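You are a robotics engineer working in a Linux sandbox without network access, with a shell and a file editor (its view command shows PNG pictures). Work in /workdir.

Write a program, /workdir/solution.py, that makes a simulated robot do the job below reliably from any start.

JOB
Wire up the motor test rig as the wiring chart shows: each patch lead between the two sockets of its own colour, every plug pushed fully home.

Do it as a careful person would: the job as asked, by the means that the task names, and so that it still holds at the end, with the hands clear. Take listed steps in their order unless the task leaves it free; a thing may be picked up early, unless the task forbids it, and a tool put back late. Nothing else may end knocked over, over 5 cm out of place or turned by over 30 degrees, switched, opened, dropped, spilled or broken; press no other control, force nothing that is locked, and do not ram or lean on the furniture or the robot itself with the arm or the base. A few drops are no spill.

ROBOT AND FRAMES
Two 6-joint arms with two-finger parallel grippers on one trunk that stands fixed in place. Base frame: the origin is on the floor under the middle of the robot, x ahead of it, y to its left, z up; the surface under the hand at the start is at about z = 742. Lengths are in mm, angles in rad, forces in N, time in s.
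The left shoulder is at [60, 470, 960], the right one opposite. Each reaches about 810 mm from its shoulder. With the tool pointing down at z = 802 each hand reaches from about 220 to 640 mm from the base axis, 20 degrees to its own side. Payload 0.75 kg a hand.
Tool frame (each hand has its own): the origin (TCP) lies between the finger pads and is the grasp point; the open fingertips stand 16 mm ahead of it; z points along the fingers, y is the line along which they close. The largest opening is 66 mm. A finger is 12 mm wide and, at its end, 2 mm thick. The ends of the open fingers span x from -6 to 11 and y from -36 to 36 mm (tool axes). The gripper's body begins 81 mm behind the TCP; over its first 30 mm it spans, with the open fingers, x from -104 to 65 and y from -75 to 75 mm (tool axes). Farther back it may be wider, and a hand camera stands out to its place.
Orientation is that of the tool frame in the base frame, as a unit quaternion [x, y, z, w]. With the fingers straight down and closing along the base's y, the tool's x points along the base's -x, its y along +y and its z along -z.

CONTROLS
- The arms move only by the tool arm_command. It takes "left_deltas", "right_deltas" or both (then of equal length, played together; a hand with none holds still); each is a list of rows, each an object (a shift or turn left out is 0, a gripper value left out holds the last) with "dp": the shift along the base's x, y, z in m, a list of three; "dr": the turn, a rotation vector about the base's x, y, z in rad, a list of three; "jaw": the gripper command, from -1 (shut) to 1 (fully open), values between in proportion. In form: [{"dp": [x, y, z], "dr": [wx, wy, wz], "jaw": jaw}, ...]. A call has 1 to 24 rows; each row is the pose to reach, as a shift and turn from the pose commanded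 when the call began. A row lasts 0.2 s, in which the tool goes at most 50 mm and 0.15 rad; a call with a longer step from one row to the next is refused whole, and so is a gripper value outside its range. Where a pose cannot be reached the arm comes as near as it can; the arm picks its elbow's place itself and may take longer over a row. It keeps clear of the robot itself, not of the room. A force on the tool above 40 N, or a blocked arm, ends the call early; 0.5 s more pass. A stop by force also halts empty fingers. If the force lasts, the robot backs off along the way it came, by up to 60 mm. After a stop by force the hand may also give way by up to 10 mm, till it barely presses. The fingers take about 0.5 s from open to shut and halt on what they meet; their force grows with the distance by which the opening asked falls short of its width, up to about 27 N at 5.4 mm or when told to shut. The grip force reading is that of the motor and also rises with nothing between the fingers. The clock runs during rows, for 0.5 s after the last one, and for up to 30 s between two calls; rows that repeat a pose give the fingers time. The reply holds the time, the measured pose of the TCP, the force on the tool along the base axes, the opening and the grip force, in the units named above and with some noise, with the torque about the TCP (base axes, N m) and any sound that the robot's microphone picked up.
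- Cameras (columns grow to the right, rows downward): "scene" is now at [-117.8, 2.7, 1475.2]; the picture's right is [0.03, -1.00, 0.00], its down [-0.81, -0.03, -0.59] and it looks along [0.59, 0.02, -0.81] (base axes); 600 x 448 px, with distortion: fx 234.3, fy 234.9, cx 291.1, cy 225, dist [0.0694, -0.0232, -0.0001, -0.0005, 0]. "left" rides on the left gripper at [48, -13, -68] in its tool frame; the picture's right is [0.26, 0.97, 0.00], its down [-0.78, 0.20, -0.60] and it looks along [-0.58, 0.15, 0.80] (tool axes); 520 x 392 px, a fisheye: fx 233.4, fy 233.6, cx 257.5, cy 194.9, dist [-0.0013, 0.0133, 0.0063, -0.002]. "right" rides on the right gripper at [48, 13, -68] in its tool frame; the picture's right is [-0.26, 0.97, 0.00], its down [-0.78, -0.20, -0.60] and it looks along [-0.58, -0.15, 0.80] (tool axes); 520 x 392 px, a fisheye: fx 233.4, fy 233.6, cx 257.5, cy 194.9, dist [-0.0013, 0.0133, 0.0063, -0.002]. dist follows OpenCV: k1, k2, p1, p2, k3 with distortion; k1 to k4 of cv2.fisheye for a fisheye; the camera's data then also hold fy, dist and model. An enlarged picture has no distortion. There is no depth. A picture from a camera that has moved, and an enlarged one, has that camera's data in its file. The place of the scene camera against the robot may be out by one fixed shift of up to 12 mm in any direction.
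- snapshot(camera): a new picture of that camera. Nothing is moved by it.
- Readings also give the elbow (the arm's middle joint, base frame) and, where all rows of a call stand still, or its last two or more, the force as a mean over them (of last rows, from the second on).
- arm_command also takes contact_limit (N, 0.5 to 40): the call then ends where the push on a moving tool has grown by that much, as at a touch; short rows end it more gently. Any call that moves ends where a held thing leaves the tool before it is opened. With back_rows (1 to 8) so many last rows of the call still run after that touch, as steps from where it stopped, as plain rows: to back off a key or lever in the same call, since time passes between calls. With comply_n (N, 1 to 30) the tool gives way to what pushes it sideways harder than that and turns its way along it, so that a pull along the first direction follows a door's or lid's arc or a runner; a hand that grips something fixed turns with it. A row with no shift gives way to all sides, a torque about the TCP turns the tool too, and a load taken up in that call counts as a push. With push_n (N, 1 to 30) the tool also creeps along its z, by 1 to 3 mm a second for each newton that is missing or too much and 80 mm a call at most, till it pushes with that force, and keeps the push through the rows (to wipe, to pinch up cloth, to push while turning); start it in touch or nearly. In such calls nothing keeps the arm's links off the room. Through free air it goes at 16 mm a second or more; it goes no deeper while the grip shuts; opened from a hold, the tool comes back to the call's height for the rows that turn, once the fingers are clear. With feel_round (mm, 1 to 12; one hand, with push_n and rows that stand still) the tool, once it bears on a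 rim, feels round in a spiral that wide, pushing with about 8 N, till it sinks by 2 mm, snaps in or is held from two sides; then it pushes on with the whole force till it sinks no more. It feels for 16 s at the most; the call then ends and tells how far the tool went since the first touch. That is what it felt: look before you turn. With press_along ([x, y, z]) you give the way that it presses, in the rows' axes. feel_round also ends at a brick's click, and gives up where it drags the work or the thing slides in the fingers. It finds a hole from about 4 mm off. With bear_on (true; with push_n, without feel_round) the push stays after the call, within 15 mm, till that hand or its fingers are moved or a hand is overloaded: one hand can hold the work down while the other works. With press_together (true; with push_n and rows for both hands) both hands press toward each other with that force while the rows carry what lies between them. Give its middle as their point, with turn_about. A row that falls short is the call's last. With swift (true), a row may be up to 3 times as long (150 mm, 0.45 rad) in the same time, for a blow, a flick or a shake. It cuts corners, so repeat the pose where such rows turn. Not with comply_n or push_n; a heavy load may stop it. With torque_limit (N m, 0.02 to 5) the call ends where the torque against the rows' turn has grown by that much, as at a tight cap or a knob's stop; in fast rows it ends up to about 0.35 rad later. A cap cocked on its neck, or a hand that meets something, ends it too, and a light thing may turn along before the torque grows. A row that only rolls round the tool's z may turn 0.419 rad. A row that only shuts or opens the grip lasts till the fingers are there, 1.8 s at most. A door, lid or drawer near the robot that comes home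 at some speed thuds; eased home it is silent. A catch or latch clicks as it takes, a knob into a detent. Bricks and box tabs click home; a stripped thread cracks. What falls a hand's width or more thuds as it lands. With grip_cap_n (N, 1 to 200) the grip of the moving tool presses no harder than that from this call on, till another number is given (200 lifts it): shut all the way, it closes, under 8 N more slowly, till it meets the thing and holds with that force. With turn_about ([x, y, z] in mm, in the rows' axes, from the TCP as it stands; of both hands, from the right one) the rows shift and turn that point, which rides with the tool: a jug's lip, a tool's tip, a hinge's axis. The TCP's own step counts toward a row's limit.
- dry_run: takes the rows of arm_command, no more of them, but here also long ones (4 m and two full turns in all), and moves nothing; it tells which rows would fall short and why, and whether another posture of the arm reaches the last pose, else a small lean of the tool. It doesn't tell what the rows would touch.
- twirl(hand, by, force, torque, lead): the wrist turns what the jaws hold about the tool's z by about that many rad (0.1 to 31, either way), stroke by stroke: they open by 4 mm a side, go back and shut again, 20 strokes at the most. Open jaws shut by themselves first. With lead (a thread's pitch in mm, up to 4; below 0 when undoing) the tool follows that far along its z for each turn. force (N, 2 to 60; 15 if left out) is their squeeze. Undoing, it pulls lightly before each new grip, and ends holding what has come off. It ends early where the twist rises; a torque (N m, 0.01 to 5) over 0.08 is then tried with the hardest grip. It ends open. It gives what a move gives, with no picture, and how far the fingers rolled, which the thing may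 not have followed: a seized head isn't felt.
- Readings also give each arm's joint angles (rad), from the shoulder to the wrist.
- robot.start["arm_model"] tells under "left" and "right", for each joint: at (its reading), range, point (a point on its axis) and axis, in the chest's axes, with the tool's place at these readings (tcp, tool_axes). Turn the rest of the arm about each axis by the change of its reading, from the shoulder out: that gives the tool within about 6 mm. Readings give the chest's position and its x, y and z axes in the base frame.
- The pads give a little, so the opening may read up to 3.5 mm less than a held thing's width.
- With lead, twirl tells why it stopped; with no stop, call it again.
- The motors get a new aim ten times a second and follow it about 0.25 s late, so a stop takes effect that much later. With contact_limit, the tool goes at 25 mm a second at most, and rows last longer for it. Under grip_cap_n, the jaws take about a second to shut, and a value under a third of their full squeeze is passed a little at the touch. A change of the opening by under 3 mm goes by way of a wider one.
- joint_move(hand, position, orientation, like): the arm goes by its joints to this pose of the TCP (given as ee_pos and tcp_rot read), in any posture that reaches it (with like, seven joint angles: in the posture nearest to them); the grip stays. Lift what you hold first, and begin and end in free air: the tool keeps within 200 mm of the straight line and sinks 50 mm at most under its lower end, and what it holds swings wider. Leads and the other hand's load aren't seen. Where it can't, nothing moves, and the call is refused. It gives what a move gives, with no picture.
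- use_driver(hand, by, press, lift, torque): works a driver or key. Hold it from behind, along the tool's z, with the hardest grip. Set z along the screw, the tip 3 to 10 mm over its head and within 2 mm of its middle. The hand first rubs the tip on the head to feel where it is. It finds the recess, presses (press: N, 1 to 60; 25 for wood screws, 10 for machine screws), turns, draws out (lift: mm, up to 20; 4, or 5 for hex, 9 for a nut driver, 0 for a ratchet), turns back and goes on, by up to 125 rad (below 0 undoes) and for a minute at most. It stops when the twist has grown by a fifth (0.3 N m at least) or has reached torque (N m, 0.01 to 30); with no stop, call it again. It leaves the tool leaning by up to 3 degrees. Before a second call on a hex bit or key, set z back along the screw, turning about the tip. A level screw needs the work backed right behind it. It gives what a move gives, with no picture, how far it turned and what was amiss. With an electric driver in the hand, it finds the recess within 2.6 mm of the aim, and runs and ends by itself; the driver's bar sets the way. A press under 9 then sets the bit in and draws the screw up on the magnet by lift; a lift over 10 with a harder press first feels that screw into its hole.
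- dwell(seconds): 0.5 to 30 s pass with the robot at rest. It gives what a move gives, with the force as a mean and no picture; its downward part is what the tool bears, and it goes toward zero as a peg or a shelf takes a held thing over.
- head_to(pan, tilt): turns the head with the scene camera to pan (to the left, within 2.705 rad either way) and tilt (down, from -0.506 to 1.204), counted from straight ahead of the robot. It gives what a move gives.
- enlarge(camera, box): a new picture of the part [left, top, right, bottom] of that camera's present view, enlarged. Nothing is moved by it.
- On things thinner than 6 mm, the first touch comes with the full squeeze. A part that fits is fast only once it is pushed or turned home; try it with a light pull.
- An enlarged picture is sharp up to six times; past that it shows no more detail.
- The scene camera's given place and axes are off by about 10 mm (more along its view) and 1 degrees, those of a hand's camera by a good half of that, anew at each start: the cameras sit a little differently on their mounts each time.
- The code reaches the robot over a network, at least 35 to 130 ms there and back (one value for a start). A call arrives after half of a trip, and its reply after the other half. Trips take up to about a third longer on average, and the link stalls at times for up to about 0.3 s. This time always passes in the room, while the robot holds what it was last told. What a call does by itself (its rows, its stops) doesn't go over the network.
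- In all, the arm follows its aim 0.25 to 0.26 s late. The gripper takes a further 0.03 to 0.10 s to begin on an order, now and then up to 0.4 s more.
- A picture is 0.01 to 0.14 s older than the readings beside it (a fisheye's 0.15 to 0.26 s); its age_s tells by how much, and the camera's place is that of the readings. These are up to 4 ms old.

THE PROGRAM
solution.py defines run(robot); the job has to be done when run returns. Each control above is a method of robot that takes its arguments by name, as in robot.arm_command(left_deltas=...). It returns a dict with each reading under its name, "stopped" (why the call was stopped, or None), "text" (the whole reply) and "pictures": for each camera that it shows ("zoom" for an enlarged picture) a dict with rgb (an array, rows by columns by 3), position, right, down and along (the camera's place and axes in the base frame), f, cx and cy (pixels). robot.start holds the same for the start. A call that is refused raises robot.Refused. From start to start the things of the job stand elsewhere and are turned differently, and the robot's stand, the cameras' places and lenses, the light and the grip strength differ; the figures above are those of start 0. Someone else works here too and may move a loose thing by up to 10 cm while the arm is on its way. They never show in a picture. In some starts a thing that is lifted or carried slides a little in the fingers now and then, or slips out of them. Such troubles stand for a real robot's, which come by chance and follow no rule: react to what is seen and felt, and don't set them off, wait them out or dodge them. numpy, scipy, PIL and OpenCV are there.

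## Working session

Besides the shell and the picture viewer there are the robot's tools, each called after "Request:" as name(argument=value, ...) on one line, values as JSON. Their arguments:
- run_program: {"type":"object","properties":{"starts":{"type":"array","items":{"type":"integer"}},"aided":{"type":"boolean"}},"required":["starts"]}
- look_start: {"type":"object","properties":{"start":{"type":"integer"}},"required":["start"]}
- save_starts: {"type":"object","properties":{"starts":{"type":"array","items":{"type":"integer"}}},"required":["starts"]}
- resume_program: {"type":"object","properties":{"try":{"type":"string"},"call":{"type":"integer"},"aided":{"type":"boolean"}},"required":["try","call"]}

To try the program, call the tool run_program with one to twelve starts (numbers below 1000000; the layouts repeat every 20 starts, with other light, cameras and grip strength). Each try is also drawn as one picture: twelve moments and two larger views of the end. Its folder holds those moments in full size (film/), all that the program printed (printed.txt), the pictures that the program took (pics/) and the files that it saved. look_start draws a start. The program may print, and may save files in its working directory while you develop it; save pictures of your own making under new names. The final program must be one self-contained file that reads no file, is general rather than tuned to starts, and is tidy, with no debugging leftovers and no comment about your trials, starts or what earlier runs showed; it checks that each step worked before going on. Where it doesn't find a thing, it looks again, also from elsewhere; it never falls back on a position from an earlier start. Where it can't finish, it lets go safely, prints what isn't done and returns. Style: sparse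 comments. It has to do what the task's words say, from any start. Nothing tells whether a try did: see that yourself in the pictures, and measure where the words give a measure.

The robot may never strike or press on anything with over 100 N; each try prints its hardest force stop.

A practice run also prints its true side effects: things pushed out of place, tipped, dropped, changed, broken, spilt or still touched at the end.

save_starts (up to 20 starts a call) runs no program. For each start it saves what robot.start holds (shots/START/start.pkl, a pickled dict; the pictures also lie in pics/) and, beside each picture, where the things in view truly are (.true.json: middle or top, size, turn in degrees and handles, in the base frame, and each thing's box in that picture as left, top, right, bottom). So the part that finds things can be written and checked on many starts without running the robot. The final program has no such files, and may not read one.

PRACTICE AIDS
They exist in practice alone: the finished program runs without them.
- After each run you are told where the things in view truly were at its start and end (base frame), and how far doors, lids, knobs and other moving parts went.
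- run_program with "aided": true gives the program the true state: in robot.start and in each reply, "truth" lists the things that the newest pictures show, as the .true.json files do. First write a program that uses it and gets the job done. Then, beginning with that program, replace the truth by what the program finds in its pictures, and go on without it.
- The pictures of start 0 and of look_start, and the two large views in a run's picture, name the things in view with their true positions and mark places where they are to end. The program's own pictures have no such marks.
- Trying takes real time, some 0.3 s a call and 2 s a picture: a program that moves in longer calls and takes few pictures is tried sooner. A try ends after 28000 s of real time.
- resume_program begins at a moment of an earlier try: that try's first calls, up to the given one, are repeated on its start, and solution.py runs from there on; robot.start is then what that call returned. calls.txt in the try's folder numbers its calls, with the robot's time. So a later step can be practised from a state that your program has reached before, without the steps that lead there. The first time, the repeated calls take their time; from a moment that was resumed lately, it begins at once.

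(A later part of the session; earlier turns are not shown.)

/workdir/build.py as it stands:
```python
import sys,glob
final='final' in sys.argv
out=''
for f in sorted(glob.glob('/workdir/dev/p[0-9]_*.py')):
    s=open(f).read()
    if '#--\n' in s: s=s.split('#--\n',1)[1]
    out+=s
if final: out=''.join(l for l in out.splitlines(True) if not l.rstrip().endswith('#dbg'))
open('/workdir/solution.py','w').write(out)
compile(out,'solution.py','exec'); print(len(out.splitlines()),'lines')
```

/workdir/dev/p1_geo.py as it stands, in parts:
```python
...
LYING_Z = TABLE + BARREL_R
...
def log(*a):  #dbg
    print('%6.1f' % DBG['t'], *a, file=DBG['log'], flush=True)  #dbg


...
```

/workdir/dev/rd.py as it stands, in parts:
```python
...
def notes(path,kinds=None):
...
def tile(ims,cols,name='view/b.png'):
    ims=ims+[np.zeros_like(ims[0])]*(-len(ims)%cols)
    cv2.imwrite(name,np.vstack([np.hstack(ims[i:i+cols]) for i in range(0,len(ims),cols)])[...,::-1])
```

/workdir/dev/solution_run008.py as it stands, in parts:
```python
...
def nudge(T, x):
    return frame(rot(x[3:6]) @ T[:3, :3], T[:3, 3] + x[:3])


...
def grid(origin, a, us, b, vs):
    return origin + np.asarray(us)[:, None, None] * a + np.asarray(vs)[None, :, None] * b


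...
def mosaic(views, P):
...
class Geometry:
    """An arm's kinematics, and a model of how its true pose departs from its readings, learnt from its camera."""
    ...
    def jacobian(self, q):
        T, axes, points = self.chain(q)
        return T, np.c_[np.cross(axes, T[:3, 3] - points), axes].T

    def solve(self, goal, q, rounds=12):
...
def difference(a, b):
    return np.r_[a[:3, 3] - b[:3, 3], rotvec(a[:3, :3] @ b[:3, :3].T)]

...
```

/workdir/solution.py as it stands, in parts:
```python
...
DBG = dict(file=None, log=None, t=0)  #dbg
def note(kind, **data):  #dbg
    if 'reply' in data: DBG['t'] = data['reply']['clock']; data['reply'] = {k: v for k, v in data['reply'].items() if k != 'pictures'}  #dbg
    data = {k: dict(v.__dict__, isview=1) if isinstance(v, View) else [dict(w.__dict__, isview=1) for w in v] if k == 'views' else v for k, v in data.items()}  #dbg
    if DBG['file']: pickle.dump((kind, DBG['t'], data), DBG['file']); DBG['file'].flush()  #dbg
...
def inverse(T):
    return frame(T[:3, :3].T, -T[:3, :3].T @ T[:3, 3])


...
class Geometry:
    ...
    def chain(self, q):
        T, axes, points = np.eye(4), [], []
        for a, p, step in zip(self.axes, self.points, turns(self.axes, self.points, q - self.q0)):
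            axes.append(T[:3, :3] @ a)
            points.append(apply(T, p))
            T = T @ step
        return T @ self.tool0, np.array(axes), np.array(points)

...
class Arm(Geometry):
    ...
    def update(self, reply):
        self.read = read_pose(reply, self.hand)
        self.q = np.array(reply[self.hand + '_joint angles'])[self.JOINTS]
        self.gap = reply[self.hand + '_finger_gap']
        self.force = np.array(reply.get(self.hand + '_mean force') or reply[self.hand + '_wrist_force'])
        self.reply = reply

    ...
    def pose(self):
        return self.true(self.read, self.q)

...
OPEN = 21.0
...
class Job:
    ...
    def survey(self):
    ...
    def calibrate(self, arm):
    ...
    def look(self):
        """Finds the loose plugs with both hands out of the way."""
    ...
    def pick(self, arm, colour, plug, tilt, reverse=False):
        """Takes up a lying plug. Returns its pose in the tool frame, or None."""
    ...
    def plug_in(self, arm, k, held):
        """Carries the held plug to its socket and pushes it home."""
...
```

```bash
cd /workdir && cat > dev/f1.py <<'E'
import sys,re,glob
for p in sys.argv[1:]:
    print(p)
    for l in open(p+'/log.txt'):
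        if ' feel ' in l:
            a=l.split("['")[0]
            m=re.search(r"touch: (\[.*?\])",l); s=re.search(r"hand\): (.{0,22})",l)
            print(re.sub(r'\s+',' ',a), m and m.group(1), s and s.group(1))
        elif '== way' in l: print(re.sub(r'\s+',' ',l.strip())[:75])
E
python3 dev/f1.py runs/009_start1 runs/009_start3; grep -h "feel" runs/009_start*/log.txt | grep -o "stopped in row.*" | sort | uniq -c
```

```text
runs/009_start1
53.4 == way green cost 0.8 [350.63 120.58] -7 to 2 72.0 left 29.99999999999
 78.4 feel True from [-4.37 -0.21 0.18] to [17.47 -0.8 -2.31] [-14.37 8.69 1.34] 9.8  [16.8, 0.2, 0.2] it sank and bears agai
84.7 == way white cost 0.7 [405.65 -84.54] 3 to 9 -163.0 right 29.999999999
 106.8 feel True from [-3.75 -0.85 0.5 ] to [11.17 0.96 -1.11] [-12.5 -7.94 4.97] 9.8  [6.6, 0.3, -0.1] it sank and bears agai
112.8 == way white cost 2.4 [406.69 -42.41] 30 to 4 12.0 right 29.999999999
 148.2 feel False from [-3.22 -2.22 -0.38] to [ 0.72 9.04 -3.29] [-13.29 -1.05 0.63] 9.8  [2.3, -0.9, 1.0] None
 158.6 feel False from [ 3.48 -3.14 3.86] to [11.34 1.42 -4.31] [-11.16 -10.87 6.33] 9.8  [6.7, 1.8, -3.5] it sank and bears agai
 183.8 feel False from [-5.54 0.57 0.79] to [ 1.14 11.04 3.63] [-12.67 -0.46 -0.25] 9.8  [2.0, -0.6, -0.8] None
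193.5 == way black cost 0.6 [434.47 230.87] 19 to 1 127.0 left 29.999999999
 212.7 feel True from [-3.49 1.53 1.25] to [16.08 0.13 -0.62] [-12.46 7.38 4.49] 9.8  [6.3, -0.4, 0.3] it sank and bears agai
219.2 == way black cost 4.3 [422.25 270.38] 32 to 6 -73.0 left 29.999999999
 238.3 feel False from [-5.5 2.4 -1.38] to [13.54 -1.32 -5.38] [-12.05 12.05 4.73] 10.1  [10.1, -1.1, -3.0] it sank and bears agai
 248.8 feel True from [-5.33 1.52 -0.21] to [16.94 -1.52 -2.89] [-12.13 11.67 4.55] 10.1  [6.7, -1.4, -1.3] the force on the tool 
256.2 == way purple cost 1.6 [ 366.18 -410.06] -8 to 17 -443.0 right 29.999
 290.8 feel False from [-4.2 -0.29 3.9 ] to [2.4 2.9 1.4] [-14.01 -1.41 0.64] 9.8  [1.6, -0.1, 0.1] None
 316.3 feel False from [-5.2 0.64 0.17] to [ 1.63 0.96 -9.93] [-14.38 -0.14 0.27] 9.8  [1.3, -0.1, -0.1] None
 341.8 feel False from [-8.23 -3.49 -3.04] to [ 1.95 -1.58 -4.01] [-13.82 -0.04 1.12] 9.8  [1.9, 0.2, 0.5] None
349.6 == way brown cost 1.3 [ 471.46 -499.05] 7 to 16 -413.0 right 29.99999
 367.5 feel True from [-4.47 0.27 2.24] to [17.23 0.51 -2.49] [-11.84 -2.15 5.35] 9.8  [6.9, 0.3, -1.0] it sank and bears agai
372.8 == way brown cost 2.2 [ 476.66 -539.26] -14 to 11 -238.0 right 29.999
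 394.9 feel True from [-5.1 -0.26 -0.56] to [18.01 -0.17 -4.42] [-11.85 -5.46 3.49] 10.1  [15.1, -0.5, -0.7] it sank and bears agai
400.4 == way red cost 2.0 [412.52 39.67] 6 to 0 157.0 left 29.9999999999999
 420.7 feel True from [-5.82 0.5 1.17] to [16.04 0.21 -0.76] [-12.32 6.81 5.04] 10.1  [6.6, -0.2, 0.0] it sank and bears agai
426.6 == way red cost 5.0 [420.47 -4.32] -20 to 5 -43.0 left 29.99999999999
 460.2 feel False from [-4.34 1.7 0.69] to [ 9.71 -1.83 -3.3 ] [-14.53 9.67 4.59] 9.8  [5.7, -1.3, -2.4] None
 482.8 feel False from [-4.64 0.71 0.24] to [ -0.37 -10.22 -7.93] [-12.01 0.52 -0.3 ] 9.8  [1.1, -1.3, 0.5] the arm was blocked; t
 507.7 feel False from [-4.91 0.96 0.22] to [ 0.88 -5.45 4.1 ] [-12.68 -0.6 -1.11] 9.8  [2.2, 1.3, -0.7] None
517.2 == way orange cost 2.6 [ 385.88 -252.56] -3 to 12 -268.0 right 29.999
 536.1 feel True from [-5.26 0.46 -0.33] to [16.79 0.61 -2.93] [-12.03 -4.43 3.92] 9.8  [16.1, -1.5, 0.8] it sank and bears agai
542.0 == way orange cost 4.0 [ 412.91 -186.12] 33 to 15 -383.0 right 29.999
 561.9 feel True from [-4.93 -0.99 -0.07] to [17.61 -0.31 -3.06] [-12.03 -2. 1.74] 9.8  [16.5, -0.3, -4.2] it sank and bears agai
566.9 == way yellow cost 1.5 [ 379.21 -125.85] -6 to 7 -103.0 right 29.9999
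 593.3 feel True from [-4.41 1.05 0.46] to [16.76 0.4 -2.02] [-14.47 -9.08 1.35] 10.1  [17.1, -1.8, 1.1] it sank and bears agai
599.6 == way yellow cost 4.3 [ 406.43 -203.94] -36 to 3 42.0 right 29.99999
 634.0 feel False from [-3.08 -0.1 -0.01] to [ 1.73 13.09 -3.41] [-11.26 0.59 -0.55] 9.8  [1.9, -0.4, 1.7] None
 646.2 feel True from [-0.11 -2.2 3.19] to [16.07 1.47 -3.46] [-13.18 -10.15 5.44] 10.1  [6.6, 1.6, -1.8] it sank and bears agai
653.1 == way blue cost 1.2 [ 389.48 -288.88] -2 to 14 -353.0 right 29.99999
 687.9 feel False from [-11.31 30.43 -0.27] to [ 0.86 35.34 -3.49] [-12.88 3.32 1.85] 9.8  [2.7, 0.3, 0.2] None
 699.2 feel False from [-11.68 27.1 3. ] to [12.58 32.63 -4.63] [-12.13 6.99 0.9 ] 10.1  [15.2, 3.1, -10.1] it sank and bears agai
 725.8 feel False from [-14.07 30.06 -1.95] to [ 5.07 35.05 -4.69] [-12.44 3.9 -1.72] 10.1  [6.6, 0.5, -0.3] None
734.1 == way red cost 5.9 [467.82 -9.74] -11 to 5 -43.0 left 29.99999999999
 772.5 feel False from [-4.91 -1.23 2.39] to [ 0.69 -11.16 6.13] [-13.08 1.5 0.04] 9.8  [2.6, 1.4, 1.8] None
 786.6 feel True from [-0.52 5.37 -1.4 ] to [18.02 -2.42 -3.97] [-10.82 6.56 2.35] 10.1  [16.4, -0.5, 0.6] it sank and bears agai
793.5 == way purple cost 1.9 [ 386.14 -360.49] 25 to 13 -298.0 right 29.999
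 824.9 feel False from [-4.01 -0.98 -0.3 ] to [ 2.67 -1.01 -7.81] [-13.42 -0.32 0.65] 9.8  [1.2, -0.1, -0.3] None
 846.8 feel False from [-5.1 -0.03 -0.67] to [14.47 -0.26 -2.55] [-13.97 -1.36 0.66] 9.8  [12.1, 0.0, 2.1] it sank and bears agai
 856.8 feel False from [-5.41 0.26 0.01] to [15.18 -0.85 -3.42] [-12.73 -4.31 4.76] 9.8  [10.2, -0.2, -2.3] it sank and bears agai
864.7 == way blue cost 0.8 [ 439.64 -325.65] -1 to 14 -353.0 right 29.99999
881.3 == way blue cost 0.7 [ 441.27 -320.4 ] 1 to 14 -353.0 right 29.999999
894.5 == way purple cost 2.0 [ 402.54 -451.5 ] -28 to 17 -443.0 right 29.99
 912.8 feel True from [-5.77 3.89 -0.49] to [18.24 0.58 -1.87] [-12.31 -0.55 3.74] 9.8  [15.5, -0.8, 0.8] it sank and bears agai
917.9 == way purple cost 4.0 [ 393.75 -304.73] 43 to 13 -298.0 right 29.999
927.4 == way purple cost 3.9 [ 393.85 -304.8 ] 43 to 13 -298.0 right 29.999
runs/009_start3
56.4 == way green cost 0.7 [397.79 147.71] 1 to 2 121.0 left 29.99999999999
 79.7 feel True from [-6.11 -0.2 0.08] to [15.61 -0.52 -2.44] [-12.79 6.76 4.7 ] 10.0  [6.6, -0.5, -0.6] it sank and bears agai
86.1 == way green cost 5.5 [413.74 203.4 ] 37 to 8 -84.0 left 29.9999999999
 116.3 feel True from [-5.39 1.55 -0.87] to [18.6 -2.35 -3.26] [-14.58 8.69 2.41] 10.0  [8.8, -0.6, -0.8] the force on the tool 
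123.9 == way black cost 0.5 [451.55 233.01] 24 to 1 176.0 left 29.999999999
 159.1 feel False from [-4.97 0.59 -0.58] to [ 6.61 -6.88 2.32] [-13.63 0.7 0.08] 10.0  [2.9, 0.8, -1.0] None
 183.3 feel False from [-5.36 -0.79 -0.62] to [ 6.64 -2.88 -3.38] [-13.69 4.21 0.08] 10.0  [3.0, 0.7, 0.5] None
 197.5 feel True from [-4.6 0.13 0.52] to [19.39 0.42 -2.39] [-12.52 6.1 4.12] 10.0  [7.2, -0.2, -1.1] it sank and bears agai
203.8 == way black cost 2.9 [435.56 273.18] 36 to 6 -24.0 left 29.999999999
 238.1 feel False from [-4.46 0.89 0.38] to [24.17 -1.55 17.37] [-14.71 2.11 0.17] 10.0  [22.6, 4.5, 12.3] it sank and bears agai
 264.2 feel False from [-4.52 0.48 -0.08] to [24.6 -9.66 -5.86] [-10.76 -0.66 -2.47] 10.0  [0.4, -0.7, -0.1] None
 291.3 feel False from [-4.73 0.04 -0.62] to [25.65 -9.54 -1.97] [-10.05 -1.42 -0.53] 10.0  [0.9, -2.5, -0.9] None
302.0 == way blue cost 0.8 [ 388.37 -285.1 ] -8 to 14 -304.0 right 29.99999
 324.4 feel True from [-5.26 1.27 1.96] to [15.4 1.12 -0.13] [-11.81 -3.29 4.37] 10.0  [6.2, 0.1, -0.3] it sank and bears agai
329.8 == way blue cost 1.1 [ 408.75 -228.93] 34 to 10 -159.0 right 29.99999
345.3 == way brown cost 1.3 [ 443.02 -421.51] 16 to 16 -364.0 right 29.9999
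 369.1 feel True from [-3.71 -0.14 0.36] to [15.45 0.75 -0.67] [-12.05 -1.29 4.01] 10.0  [6.3, 0.1, -0.3] it sank and bears agai
374.1 == way brown cost 2.0 [ 459.3 -462.85] -21 to 11 -189.0 right 29.9999
 395.3 feel True from [-4.79 1.31 0.11] to [15.88 1. -1.07] [-12.66 -6.65 4.61] 10.0  [6.6, 0.4, -0.7] it sank and bears agai
401.4 == way red cost 2.2 [374.16 92.3 ] 17 to 0 206.0 left 29.999999999999
 421.2 feel True from [-5.87 -0.09 1.12] to [16.3 0.11 -2.34] [-12.07 5.4 4.57] 10.0  [6.3, -0.5, -0.5] it sank and bears agai
427.3 == way red cost 3.1 [397.95 49.36] -49 to 5 6.0 left 29.9999999999999
 448.0 feel False from [-5.35 -0.24 0.29] to [ 9.23 -2.33 -4.22] [-13.1 11.49 3.13] 10.4  [9.5, 0.4, -2.0] it sank and bears agai
 470.4 feel False from [-5.06 -1.31 -0.06] to [25.65 -6.61 15.23] [-15.2 5.13 -0.03] 10.0  [26.0, -2.2, 19.5] it sank and bears agai
 496.4 feel False from [-3.92 0.54 -0.35] to [ 26.11 -10.61 -7.22] [-11.87 -0.8 -2.71] 10.0  [0.2, -2.6, -1.4] None
506.6 == way orange cost 3.0 [ 412.81 -165.04] -5 to 12 -219.0 right 29.999
 526.6 feel False from [-5.36 -0.52 0.04] to [10.04 1.14 -3.55] [-12.53 -5.21 3.13] 10.0  [11.2, 0.6, -0.2] it sank and bears agai
 545.1 feel True from [-3.67 -0.16 0.1 ] to [14.86 1.02 -0.61] [-13.05 -4.67 2.77] 10.0  [7.2, 0.5, 0.6] it sank and bears agai
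550.7 == way orange cost 3.3 [ 466.82 -182.79] 33 to 15 -334.0 right 29.999
 576.6 feel True from [-4.28 0.15 0.47] to [13.85 2.29 -0.04] [-13.57 -1.89 0.64] 10.0  [15.4, 0.8, 5.8] it sank and bears agai
582.1 == way yellow cost 1.1 [438.06 -78.4 ] -13 to 7 -54.0 right 29.999999
 601.7 feel False from [-4.27 -0.3 0.1 ] to [10.5 1.34 -3.37] [-13.17 -10.82 3.44] 10.2  [9.4, -0.2, -0.9] it sank and bears agai
 615.2 feel True from [-5.01 -0.29 0.83] to [16.42 1.58 -1.76] [-13.47 -10.24 4.23] 10.2  [6.4, 0.6, -0.3] it sank and bears agai
621.6 == way yellow cost 2.9 [ 431.34 -122.65] -29 to 3 91.0 left 45.0
 643.4 feel True from [-4.32 0.74 1.8 ] to [14.58 -0.71 -0.85] [-11.33 7.89 4.67] 10.0  [6.0, -0.5, -1.2] it sank and bears agai
649.8 == way white cost 0.9 [469.91 5.25] -26 to 4 61.0 left 29.99999999999
 672.7 feel True from [-5.19 -0.54 -1.32] to [14.83 -0.89 -0.39] [-12.28 8.79 1.72] 10.0  [7.2, -0.5, 0.1] it sank and bears agai
679.7 == way blue cost 0.8 [ 423.76 -220.54] 40 to 10 -159.0 right 29.99999
690.7 == way purple cost 2.4 [ 382.93 -334.96] 1 to 13 -249.0 right 29.9999
 707.8 feel False from [-5.11 0.57 0.2 ] to [ 8.65 0.59 -2.37] [-12.32 -5.85 5.25] 10.0  [5.6, 0.5, -1.9] it sank and bears agai
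 716.0 feel False from [-7.11 0.86 1.19] to [ 9.81 0.56 -1.13] [-11.95 -5.41 4.7 ] 10.0  [5.2, 0.6, -0.6] it sank and bears agai
 736.5 feel False from [-4.92 -0.83 -0.2 ] to [12.77 0.52 -3.06] [-15.34 -3.82 4.28] 10.0  [10.1, 0.3, -0.3] it sank and bears agai
744.7 == way purple cost 1.6 [ 391.31 -380.83] -45 to 17 -394.0 right 29.99
 773.2 feel False from [-4.85 0.37 -0.15] to [21.64 2.17 13.94] [-15.93 -0.72 -1.38] 9.9  [22.9, 1.4, 13.6] it sank and bears agai
 787.6 feel False from [-4.33 0.85 1.11] to [12.11 0.29 -0.96] [-12.76 -2.03 1.8 ] 9.9  [9.8, 0.4, 2.6] it sank and bears agai
796.7 == way blue cost 0.5 [ 469.91 -113.83] 59 to 10 -159.0 right 29.99999
808.9 == way purple cost 3.1 [ 442.65 -260.51] 21 to 13 -249.0 right 29.999
816.6 == way blue cost 0.6 [ 470.06 -113.27] 58 to 10 -159.0 right 29.99999
828.8 == way purple cost 3.0 [ 443.26 -260.56] 22 to 13 -249.0 right 29.999
     37 stopped in row 3 (left hand): it sank and bears again, or is held from two sides; the commanded pose is now th']
      1 stopped in row 3 (left hand): the arm was blocked; the commanded pose is now the measured one']
      3 stopped in row 3 (left hand): the force on the tool passed its limit at 40 N (the readings are from after the ']
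     42 stopped in row 3 (right hand): it sank and bears again, or is held from two sides; the commanded pose is now t']
```

```bash
cd /workdir && cat > dev/v2.py <<'E'
import sys; sys.path.insert(0,'dev')
from rd import *
# top views of looks: v2.py run idx...
L=list(notes(sys.argv[1],('look',)))
ims=[]
for i in map(int,sys.argv[2:]):
    k,t,d=L[i]
    mid=d['S'][:,1].mean()
    P=grid(np.array([560,mid+450,LYING_Z+10]),-X,np.arange(0,330,0.75),-Y,np.arange(0,900,0.75))
    im,_=mosaic(d['views'],P)
    im=np.clip(255*(im/255)**0.8,0,255).astype(np.uint8).copy()
    cv2.putText(im,'%d t=%.0f home %d'%(i,t,len(d['home'])),(5,430),0,0.6,(255,0,255),1,cv2.LINE_AA)
    ims.append(im)
print(len(L))
tile(ims,1)
E
python3 dev/v2.py runs/009_start0 0 8 -1
```

```text
23
```

View /workdir/view/b.png

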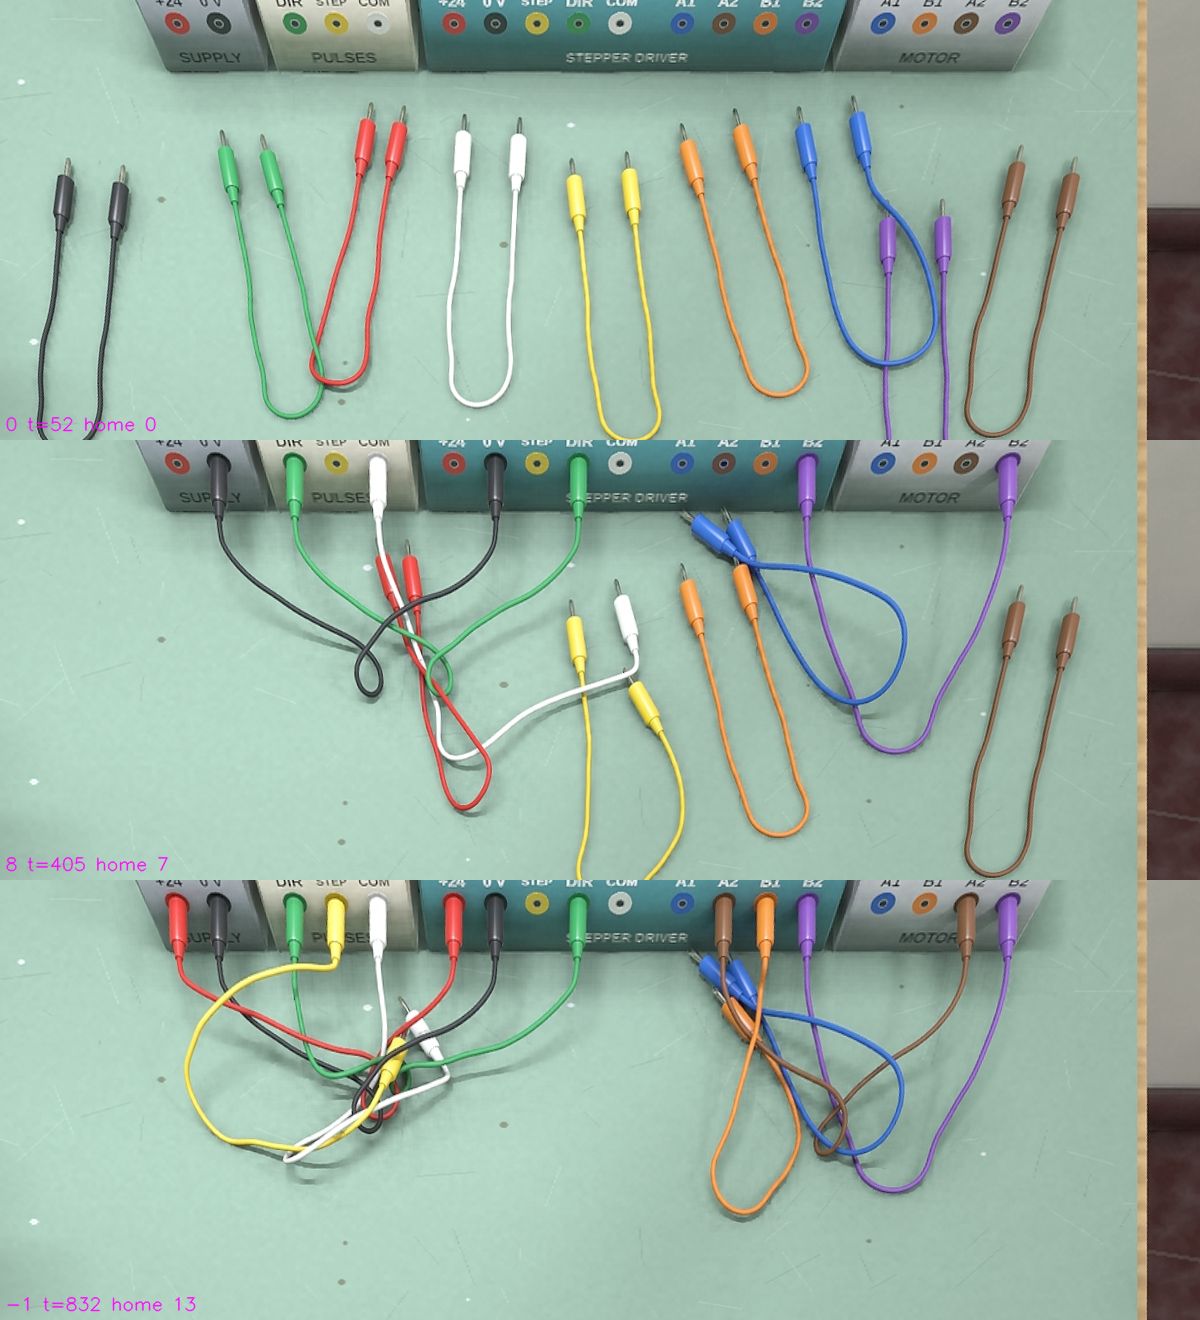

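```bash
cd /workdir && cat > dev/k1.py <<'E'
import sys; sys.path.insert(0,'dev')
from rd import *
start=pickle.load(open('shots/0/start.pkl','rb'))
G={h:Geometry(start,h) for h in ('left','right')}
D=[]
for run in sys.argv[1:]:
    prev={}
    for k,t,d in notes(run,('move',)):
        r=d['reply']
        if 'rows' not in d: prev={}; continue
        h=d['hand']; g=G[h]
        q=d['q']; T,J=g.jacobian(q)
        F=np.r_[r[h+'_wrist_force'],np.array(r[h+'_ft_torque'])*1000]
        tau=J.T@F/1000
        read=d['read']
        row=d['rows'][-1]
        if r['stopped']: prev={}; continue
        if h in prev:
            cmd=nudge(prev[h],np.r_[np.array(row['dp'])*1000,row['dr']])
        else:
            cmd=None
        if cmd is None:
            # unknown command: start a new chain from an estimate
            prev[h]=read; last=None; prev[h+'n']=0; prev[h+'l']=None
            e=np.zeros(6)
        else:
            prev[h]=cmd
            e=np.linalg.solve(J,difference(cmd,read))
            l=prev.get(h+'l')
            if l is not None and np.abs(q-l[0]).max()<0.12: D.append(np.r_[e-l[1],tau-l[2],q-l[0]])
        prev[h+'l']=(q,e,tau)
D=np.array(D); print(D.shape)
for i in range(6):
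    x,y=D[:,i]*1000,D[:,6+i]
    w=np.ones(len(x))
    for _ in range(20):
        k=(w*x*y).sum()/(w*x*x).sum(); e=y-k*x; s=np.median(np.abs(e))*1.5; w=1/(1+(e/s/2)**2)
    print(i,'kp %.0f'%(k*1000),'res %.3f'%s,'sx %.1f sy %.2f'%(x.std(),y.std()),'corr %.2f'%np.corrcoef(x,y)[0,1])
E
ls shots | head -30; python3 dev/k1.py runs/009_start*; python3 - <<'E'
import sys; sys.path.insert(0,'/workdir/dev')
from rd import *
n=0
for k,t,d in notes('/workdir/runs/009_start0',('move',)):
    if 'rows' not in d:
        print(d['reply']['text']); print(list(d['reply'])); break
E
```

```text
0
1
10
11
12
13
14
15
16
17
18
19
2
3
4
5
6
7
8
9
(306, 18)
0 kp 0 res 0.531 sx 168.6 sy 0.63 corr 0.02
1 kp -0 res 0.939 sx 142.4 sy 1.20 corr -0.10
2 kp -1 res 1.610 sx 113.1 sy 1.77 corr -0.03
3 kp -0 res 0.218 sx 1049.9 sy 0.23 corr 0.01
4 kp -0 res 0.733 sx 97.5 sy 1.01 corr -0.04
5 kp 0 res 0.046 sx 1329.8 sy 0.05 corr 0.01
clock: 71.4
left_ee_pos: [499.7, 127.0, 795.0]
left_tcp_rot: [-0.013, 0.972, 0.003, 0.233]
left_wrist_force: [-2.6, 2.6, 1.6]
left_mean force: [-11.23, 7.63, 4.65]
left_ft_torque: [-0.02, -0.06, -0.07]
left_finger_gap: 10.1
left_gripper_force: 27.1
left_joint angles: [0.78, 0.731, 0.0, 1.445, -0.531, 0.702, 1.168]
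left_elbow: [234.0, 298.1, 1144.1]
right_ee_pos: [337.2, -467.4, 954.6]
right_tcp_rot: [-0.01, 0.967, -0.022, 0.254]
right_wrist_force: [0.8, 0.5, 0.7]
right_mean force: [2.03, 0.78, -0.51]
right_ft_torque: [-0.02, 0.06, 0.0]
right_finger_gap: 20.7
right_gripper_force: 0.1
right_joint angles: [0.056, -0.51, 0.0, 2.501, -0.106, 0.642, 0.105]
right_elbow: [-34.1, -475.2, 1251.1]
left joints allow a turn about the tool's z of: [4.189, -1.745]
the left tool went since the first touch: [6.5, -0.6, -0.6]
chest position: [-0.1, 0.1, 959.9]
chest axes: [[1.0, 0.0, 0.0001], [0.0, 1.0, 0.0], [-0.0001, 0.0, 1.0]]
head pan, tilt: [0.002, 0.922]
heard: snap
stopped in row 3 (left hand): it sank and bears again, or is held from two sides; the commanded pose is now the measured one
['stopped', 'text', 'clock', 'left_ee_pos', 'left_tcp_rot', 'left_wrist_force', 'left_mean force', 'left_ft_torque', 'left_finger_gap', 'left_gripper_force', 'left_joint angles', 'left_elbow', 'right_ee_pos', 'right_tcp_rot', 'right_wrist_force', 'right_mean force', 'right_ft_torque', 'right_finger_gap', 'right_gripper_force', 'right_joint angles', 'right_elbow', "left joints allow a turn about the tool's z of", 'the left tool went since the first touch', 'chest position', 'chest axes', 'head pan, tilt', 'heard', 'stopped in row 3 (left hand)']
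```

```bash
cd /workdir && python3 - <<'E'
import re
s=open('dev/k1.py').read()
s=s.replace("if l is not None and np.abs(q-l[0]).max()<0.12:","if l is not None and np.abs(q-l[0]).max()<0.12 and abs(q[4])>0.3 and np.abs(e-l[1]).max()<0.04:")
s=s.replace("F=np.r_[r[h+'_wrist_force'],","F=np.r_[r[h+'_wrist_force'],")
s+='''
im=np.full((400,1200,3),255,np.uint8)
for i in range(6):
    x,y=D[:,i]*1000,D[:,6+i]
    sx,sy=np.percentile(np.abs(x),98),np.percentile(np.abs(y),98)
    for a,b in zip(x,y): cv2.circle(im,(int(i%3*400+200+a/sx*180),int(i//3*200+100-b/sy*90)),1,(0,0,0),-1)
    cv2.putText(im,'%d x%.1f y%.2f'%(i,sx,sy),(i%3*400+5,i//3*200+15),0,0.45,(0,0,255))
cv2.imwrite('view/b.png',im)
'''
open('dev/k1.py','w').write(s)
E
python3 dev/k1.py runs/009_start*
```

```text
(239, 18)
0 kp -0 res 0.615 sx 4.9 sy 0.59 corr -0.06
1 kp -26 res 0.915 sx 10.5 sy 1.20 corr -0.35
2 kp -147 res 1.115 sx 10.6 sy 1.89 corr -0.84
3 kp -1 res 0.281 sx 8.3 sy 0.25 corr -0.03
4 kp 20 res 0.992 sx 5.6 sy 1.09 corr 0.13
5 kp -2 res 0.042 sx 10.1 sy 0.05 corr -0.27
```

View /workdir/view/b.png

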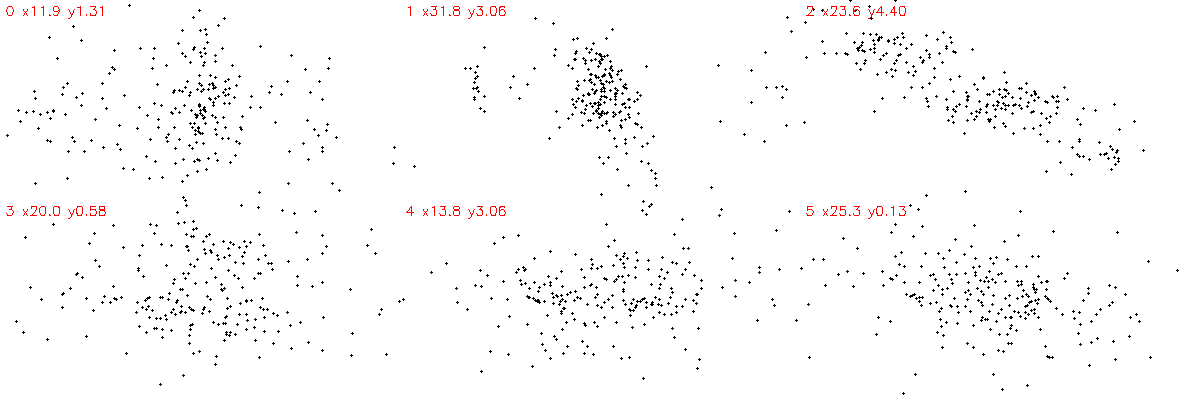

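```bash
cd /workdir && mkdir -p dev/x && cat > dev/x/e1.py <<'E'

def run(robot):
    DBG['file'], DBG['log'] = open('notes.pkl', 'wb'), open('log.txt', 'w')
    job = Job(robot)
    job.survey()
    arm = job.arms[0]
    job.calibrate(arm)
    rng = np.random.default_rng(1)
    def test(base, bias, n, amp):
        last = base
        q0 = arm.solve(base, arm.q)
        for i in range(n):
            dq = rng.uniform(-1, 1, 6) * amp * (i > 0)
            aim = nudge(arm.chain(q0 + dq)[0] @ inverse(arm.chain(q0)[0]) @ base, np.r_[bias, 0, 0, 0])
            d = difference(aim, last)
            rows = [dict(dp=list(d[:3] / 1000 * s), dr=list(d[3:] * s)) for s in (0.33, 0.66, 1, 1, 1, 1)]
            arm.update(robot.arm_command(left_deltas=rows))
            last = aim
            if arm.reply['stopped']:
                log('stop', arm.reply['stopped']); last = arm.read
            arm.update(robot.arm_command(left_deltas=[dict()] * 3))
            note('stiff', aim=last, read=arm.read, q=arm.q, reply=arm.reply)
        d = difference(base, last)
        arm.update(robot.arm_command(left_deltas=[dict(dp=list(d[:3] / 1000 * s), dr=list(d[3:] * s)) for s in (0.33, 0.66, 1, 1)]))
    job.look()
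    grip = arm.grip
    def hook(gap):
        if gap == OPEN and arm.pose[2, 3] > 780:
            test(arm.read, 8 * X, 30, np.array([.02, .02, .02, .05, .05, .05]))
        grip(gap)
    arm.grip = hook
    for colour in ('white', 'green', 'red', 'black'):
        ways = [w for w in job.ways(colour) if w[3] is arm]
        if ways:
            cost, plug, k, arm, tilt = ways[0]
            held = job.pick(arm, colour, plug, tilt)
            if held is not None and job.plug_in(arm, k, held): break
E
python3 build.py && cat dev/x/e1.py >> solution.py
```

```text
971 lines
```

Request:
run_program(starts=[0,3])

```text
start 0: the program ran to its end; ended at 147 s after 95 calls; force stops 0; side effects: none; picture: runs/010_start0/film.png
truly, at the start (base frame, mm): red patch lead middle [354.0, 150.0, 746.0]; red plug middle [465.0, 140.0, 748.0], turned -100.0 degrees; red plug middle [463.0, 117.0, 748.0], turned -102.0 degrees; black patch lead middle [308.0, 363.0, 744.0]; black plug middle [423.0, 370.0, 748.0], turned -97.0 degrees; black plug middle [417.0, 328.0, 748.0], turned -97.0 degrees; yellow patch lead middle [313.0, -54.0, 744.0]; yellow plug middle [422.0, -19.0, 748.0], turned -83.0 degrees; yellow plug middle [427.0, -61.0, 748.0], turned -83.0 degrees; green patch lead middle [333.0, 207.0, 745.0]; green plug middle [444.0, 245.0, 748.0], turned -80.0 degrees; green plug middle [441.0, 212.0, 748.0], turned -75.0 degrees; white patch lead middle [342.0, 52.0, 744.0]; white plug middle [456.0, 67.0, 748.0], turned -93.0 degrees; white plug middle [453.0, 25.0, 748.0], turned -93.0 degrees; blue patch lead middle [361.0, -247.0, 748.0]
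truly, at the end (base frame, mm): red patch lead middle [354.0, 150.0, 745.0]; red plug middle [465.0, 140.0, 748.0], turned -100.0 degrees; red plug middle [463.0, 117.0, 748.0], turned -102.0 degrees; black patch lead middle [308.0, 363.0, 744.0]; black plug middle [423.0, 370.0, 748.0], turned -97.0 degrees; black plug middle [417.0, 328.0, 748.0], turned -97.0 degrees; yellow patch lead middle [313.0, -54.0, 744.0]; yellow plug middle [422.0, -19.0, 748.0], turned -83.0 degrees; yellow plug middle [427.0, -61.0, 748.0], turned -83.0 degrees; green patch lead middle [333.0, 207.0, 745.0]; green plug middle [444.0, 245.0, 748.0], turned -80.0 degrees; green plug middle [441.0, 212.0, 748.0], turned -75.0 degrees; white patch lead middle [380.0, 110.0, 756.0]; white plug middle [508.0, 125.0, 784.0], turned -90.0 degrees; white plug middle [455.0, 22.0, 748.0], turned -114.0 degrees; blue patch lead middle [361.0, -247.0, 748.0]

start 3: the program ran to its end; ended at 166 s after 105 calls; force stops 0; side effects: none; picture: runs/010_start3/film.png
truly, at the start (base frame, mm): red patch lead middle [269.0, 55.0, 744.0]; red plug middle [371.0, 107.0, 748.0], turned -74.0 degrees; red plug middle [383.0, 67.0, 748.0], turned -74.0 degrees; black patch lead middle [336.0, 223.0, 744.0]; black plug middle [431.0, 287.0, 748.0], turned -66.0 degrees; black plug middle [448.0, 248.0, 748.0], turned -66.0 degrees; yellow patch lead middle [321.0, -60.0, 744.0]; yellow plug middle [435.0, -65.0, 748.0], turned -103.0 degrees; yellow plug middle [425.0, -106.0, 748.0], turned -103.0 degrees; green patch lead middle [286.0, 186.0, 746.0]; green plug middle [401.0, 204.0, 748.0], turned -92.0 degrees; green plug middle [395.0, 162.0, 748.0], turned -89.0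 degrees; white patch lead middle [350.0, 17.0, 744.0]; white plug middle [466.0, 19.0, 748.0], turned -116.0 degrees; white plug middle [448.0, -19.0, 748.0], turned -116.0 degrees; blue patch lead middle [277.0, -235.0, 744.0]
truly, at the end (base frame, mm): red patch lead middle [269.0, 55.0, 744.0]; red plug middle [371.0, 107.0, 748.0], turned -74.0 degrees; red plug middle [383.0, 67.0, 748.0], turned -74.0 degrees; black patch lead middle [336.0, 223.0, 744.0]; black plug middle [431.0, 287.0, 748.0], turned -66.0 degrees; black plug middle [448.0, 248.0, 748.0], turned -66.0 degrees; yellow patch lead middle [321.0, -60.0, 744.0]; yellow plug middle [435.0, -65.0, 748.0], turned -103.0 degrees; yellow plug middle [425.0, -106.0, 748.0], turned -103.0 degrees; green patch lead middle [286.0, 186.0, 746.0]; green plug middle [401.0, 204.0, 748.0], turned -92.0 degrees; green plug middle [395.0, 162.0, 748.0], turned -89.0 degrees; white patch lead middle [380.0, 52.0, 756.0]; white plug middle [508.0, 75.0, 784.0], turned -91.0 degrees; white plug middle [457.0, -23.0, 748.0], turned -137.0 degrees; blue patch lead middle [277.0, -235.0, 744.0]
```

```bash
cd /workdir && cat > dev/k2.py <<'E'
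import sys; sys.path.insert(0,'dev')
from rd import *
start=pickle.load(open('shots/0/start.pkl','rb'))
g=Geometry(start,'left')
im=np.full((400,1200,3),255,np.uint8)
for run,col in zip(sys.argv[1:],((0,0,0),(0,0,255))):
    E,Tq,Fs,P=[],[],[],[]
    for k,t,d in notes(run,('stiff',)):
        r=d['reply']; q=d['q']; T,J=g.jacobian(q)
        F=np.r_[r['left_mean force'],np.array(r['left_ft_torque'])*1000]
        E.append(np.linalg.solve(J,difference(d['aim'],d['read']))); Tq.append(-J.T@F/1000); Fs.append(F); P.append(d['read'])
    E,Tq,Fs=map(np.array,(E,Tq,Fs))
    print(run,q)
    print(np.c_[E*1000,Fs,[difference(p,P[0])*[1,1,1,1e3,1e3,1e3] for p in P]][:12].round(0))
    for i in range(6):
        x,y=E[:,i]*1000,Tq[:,i]
        c=np.polyfit(x,y,1); print(i,'kp %.0f'%(c[0]*1000),'zero at %.1f'%(-c[1]/c[0]),'res %.2f'%(y-np.polyval(c,x)).std())
        sx,sy=np.abs(x-x.mean()).max(),np.abs(y-y.mean()).max()
        for a,b in zip(x-x.mean(),y-y.mean()): cv2.circle(im,(int(i%3*400+200+a/sx*180),int(i//3*200+100-b/sy*90)),2,col,-1)
cv2.imwrite('view/b.png',im)
E
python3 dev/k2.py runs/010_start0 runs/010_start3
```

```text
runs/010_start0 [ 0.78  0.76  1.37 -0.52  0.79  1.13]
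[[ -10.    9.  -12.  -10.  -15.   -2.  -15.   11.    6.  -20.  -80.  100.    0.    0.    0.    0.    0.    0.]
 [  -7.    1.   -9.  -19.   -4.    3.   -7.    5.   -1. -140.  190.   90.   -0.    1.   -0.   37.  -15.  -27.]
 [ -14.   15.  -19.  -16.  -44.   -5.  -24.   15.   15.  310.  170.  380.    1.    0.   -2.   -1.    2.   -6.]
 [ -24.   -6.   -4.  -16.  -12.    4.   -8.    2.    3.  -20.  280.   10.    0.    0.   -2.   -8.   -9.   25.]
 [   5.   13.  -15.   -5.  -38.   -8.  -16.   12.   14.  370.  240.  400.    1.   -0.   -3.   -9.  -15.   24.]
 [  -5.   -8.   -7.    4.    3.    0.   -1.    0.   -1.   10.  140. -100.    0.    0.   -2.  -29.    5.   45.]
 [ -34.    3.  -12.  -24.   -6.   -4.  -12.    2.    4.  -50.  250.  110.    0.    0.   -2.   10.  -14.   12.]
 [  -6.   -3.    2.   -4.  -12.    3.   -3.    0.    3.  150.   40.  130.    1.    0.   -1.   -5.   -3.   15.]
 [ -16.   19.   -8.   -1.  -27.   -3.  -16.    9.   16.  360.  190.  150.    1.    0.   -3.  -36.    6.   39.]
 [ -15.   -9.    2.    4.   26.    4.    6.   -7.   -6. -250.  -10. -250.    0.    2.   -2.  -11.   12.   10.]
 [ -15.  -12.   -3.    0.   12.   -8.    1.   -4.   -6. -250.  130.  -60.    0.    2.   -1.    4.    8.   -1.]
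 [  -9.   15.   -5.    2.  -25.   -3.  -11.    6.   14.  380.  110.  170.    1.    0.   -2.  -36.   13.   21.]]
0 kp 73 zero at 0.1 res 0.33
1 kp 201 zero at -1.3 res 1.37
2 kp 253 zero at -0.2 res 0.83
3 kp 39 zero at 6.5 res 0.19
4 kp 78 zero at 10.5 res 0.68
5 kp 14 zero at 2.8 res 0.09
runs/010_start3 [ 0.8   0.92  1.05 -0.34  1.01  1.04]
[[ -10.    9.  -13.   -6.  -14.  -11.  -12.    9.    7.   80.  -70.  240.    0.    0.    0.    0.    0.    0.]
 [  -6.    0.   -7.  -20.   -2.   -1.   -8.    6.    0. -160.  150.   90.   -0.    1.   -0.   34.  -14.  -25.]
 [ -15.   14.  -16.  -17.  -48.   -7.  -22.   16.   14.  440.  300.  440.    0.   -1.   -2.   -0.    4.  -10.]
 [ -23.   -8.    4.  -24.  -18.    3.   -8.    3.    3. -100.  240.  -20.    0.   -0.   -2.   -7.   -3.   29.]
 [   5.   11.  -10.  -13.  -43.   -2.  -14.   11.   13.  340.  370.  400.    0.   -1.   -3.   -4.  -11.   24.]
 [  -2.  -11.    1.   -6.   -3.    2.   -3.    3.   -2.  -50.   40.    0.    1.   -0.   -1.  -29.   14.   46.]
 [ -32.   -0.   -3.  -34.   -9.    2.  -12.    4.    2. -220.  150.  140.    1.    0.   -2.    8.   -8.   14.]
 [  -6.   -7.    6.   -0.  -16.   -4.   -2.   -1.    4.  190.   80.  150.    1.    0.   -2.   -1.   -2.   16.]
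 [ -15.   16.   -1.   -5.  -35.   -0.  -13.    8.   15.  350.  190.  250.    1.   -1.   -3.  -31.   12.   35.]
 [ -12.  -12.   10.   -4.   19.    6.    5.   -6.   -5. -160.    0. -140.    1.    1.   -2.  -15.   22.    8.]
 [  -9.  -14.    3.  -16.   10.   -0.    0.   -2.   -6. -190.  120.  -50.    1.    1.   -1.   -6.   22.   -5.]
 [  -5.   11.    2.  -11.  -34.    3.  -10.    7.   13.  290.  200.  280.    2.   -0.   -3.  -39.   26.   18.]]
0 kp 75 zero at -0.5 res 0.31
1 kp 189 zero at -4.0 res 1.62
2 kp 189 zero at 7.8 res 1.22
3 kp 42 zero at -3.1 res 0.18
4 kp 70 zero at 11.8 res 0.86
5 kp 13 zero at 10.2 res 0.10
```

```bash
cd /workdir && cat > dev/k3.py <<'E'
import sys; sys.path.insert(0,'dev')
from rd import *
start=pickle.load(open('shots/0/start.pkl','rb'))
g=Geometry(start,'left')
for run in sys.argv[1:]:
    A,B,E=[],[],[]
    for k,t,d in notes(run,('stiff',)):
        r=d['reply']; q=d['q']; T,J=g.jacobian(q)
        qc=g.solve(d['aim']@inverse(d['read'])@T,q,30)
        e=qc-q
        J=J*np.array([.001]*3+[1]*3)[:,None]
        F=np.r_[r['left_mean force'],np.array(r['left_ft_torque'])]
        A.append(np.c_[-np.linalg.inv(J).T*e,np.eye(6)]); B.append(F); E.append(e)
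    A,B,E=map(np.array,(A,B,E))
    for name,w in (('force',[1,1,1,0,0,0]),('torque',[0,0,0,1,1,1]),('both',[1,1,1,10,10,10])):
        w=np.array(w,float)
        x=np.linalg.lstsq((A*w[:,None]).reshape(-1,12),(B*w).ravel(),rcond=None)[0]
        print(name,x[:6].round(0),x[6:],'res',(A@x-B).std(0),'of',B.std(0))
    M=np.linalg.lstsq(np.c_[E,np.ones(len(E))],B,rcond=None)[0]
    print((np.c_[E,np.ones(len(E))]@M-B).std(0))
    print((-J.T@M[:6].T).round(0))
E
python3 dev/k3.py runs/010_start0 runs/010_start3
```

```text
force [ 55. 163. 146. -95.  25. -26.] [-1.26 -0.62  4.31  0.    0.    0.  ] res [2.91 2.59 3.38 0.96 1.99 0.55] of [6.41 5.19 5.77 0.19 0.12 0.18]
torque [-10.   1.   5.   3.   9.   6.] [0.   0.   0.   0.01 0.04 0.07] res [6.43 5.4  5.59 0.09 0.1  0.1 ] of [6.41 5.19 5.77 0.19 0.12 0.18]
both [10. 62. 52.  5. 18.  4.] [-7.24  3.99  4.32  0.26  0.36  0.21] res [5.1  4.16 4.46 0.29 0.26 0.18] of [6.41 5.19 5.77 0.19 0.12 0.18]
[1.   1.23 0.71 0.07 0.07 0.05]
[[  78.   12.  -37.   -0.   12.   12.]
 [ -23.  135.  148.   73. -107.    5.]
 [  -9.   -5.  209.   69.    0.  -36.]
 [  12.    7.   23.   26.   -3.   14.]
 [ -11.  -48.   94.   22.   42.  -27.]
 [  -4.   -1.   -4.   11.   -0.   15.]]
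force [  53.   94.   89. -202.    5.  -49.] [-4.58  3.93  5.72  0.    0.    0.  ] res [2.75 2.6  4.16 1.47 2.74 0.69] of [5.95 4.97 5.47 0.18 0.14 0.17]
torque [-4. -2.  2.  5.  7.  9.] [ 0.   -0.    0.   -0.05 -0.1   0.12] res [6.08 5.21 5.36 0.07 0.11 0.1 ] of [5.95 4.97 5.47 0.18 0.14 0.17]
both [14. 23. 27.  7. 11.  6.] [-8.88  6.62  4.29 -0.05 -0.08  0.12] res [5.15 4.25 4.93 0.24 0.22 0.15] of [5.95 4.97 5.47 0.18 0.14 0.17]
[1.47 1.67 0.83 0.05 0.09 0.05]
[[ 73.   7. -29.  16.   9.  21.]
 [-19. 138. 122.  79. -95. -31.]
 [  2.  29. 172.  63.  -6. -33.]
 [ 15.  10.  12.  29.  -2.  10.]
 [  3. -32.  97.  20.  41. -16.]
 [ -4.  -1.  -3.   9.   2.  13.]]
```

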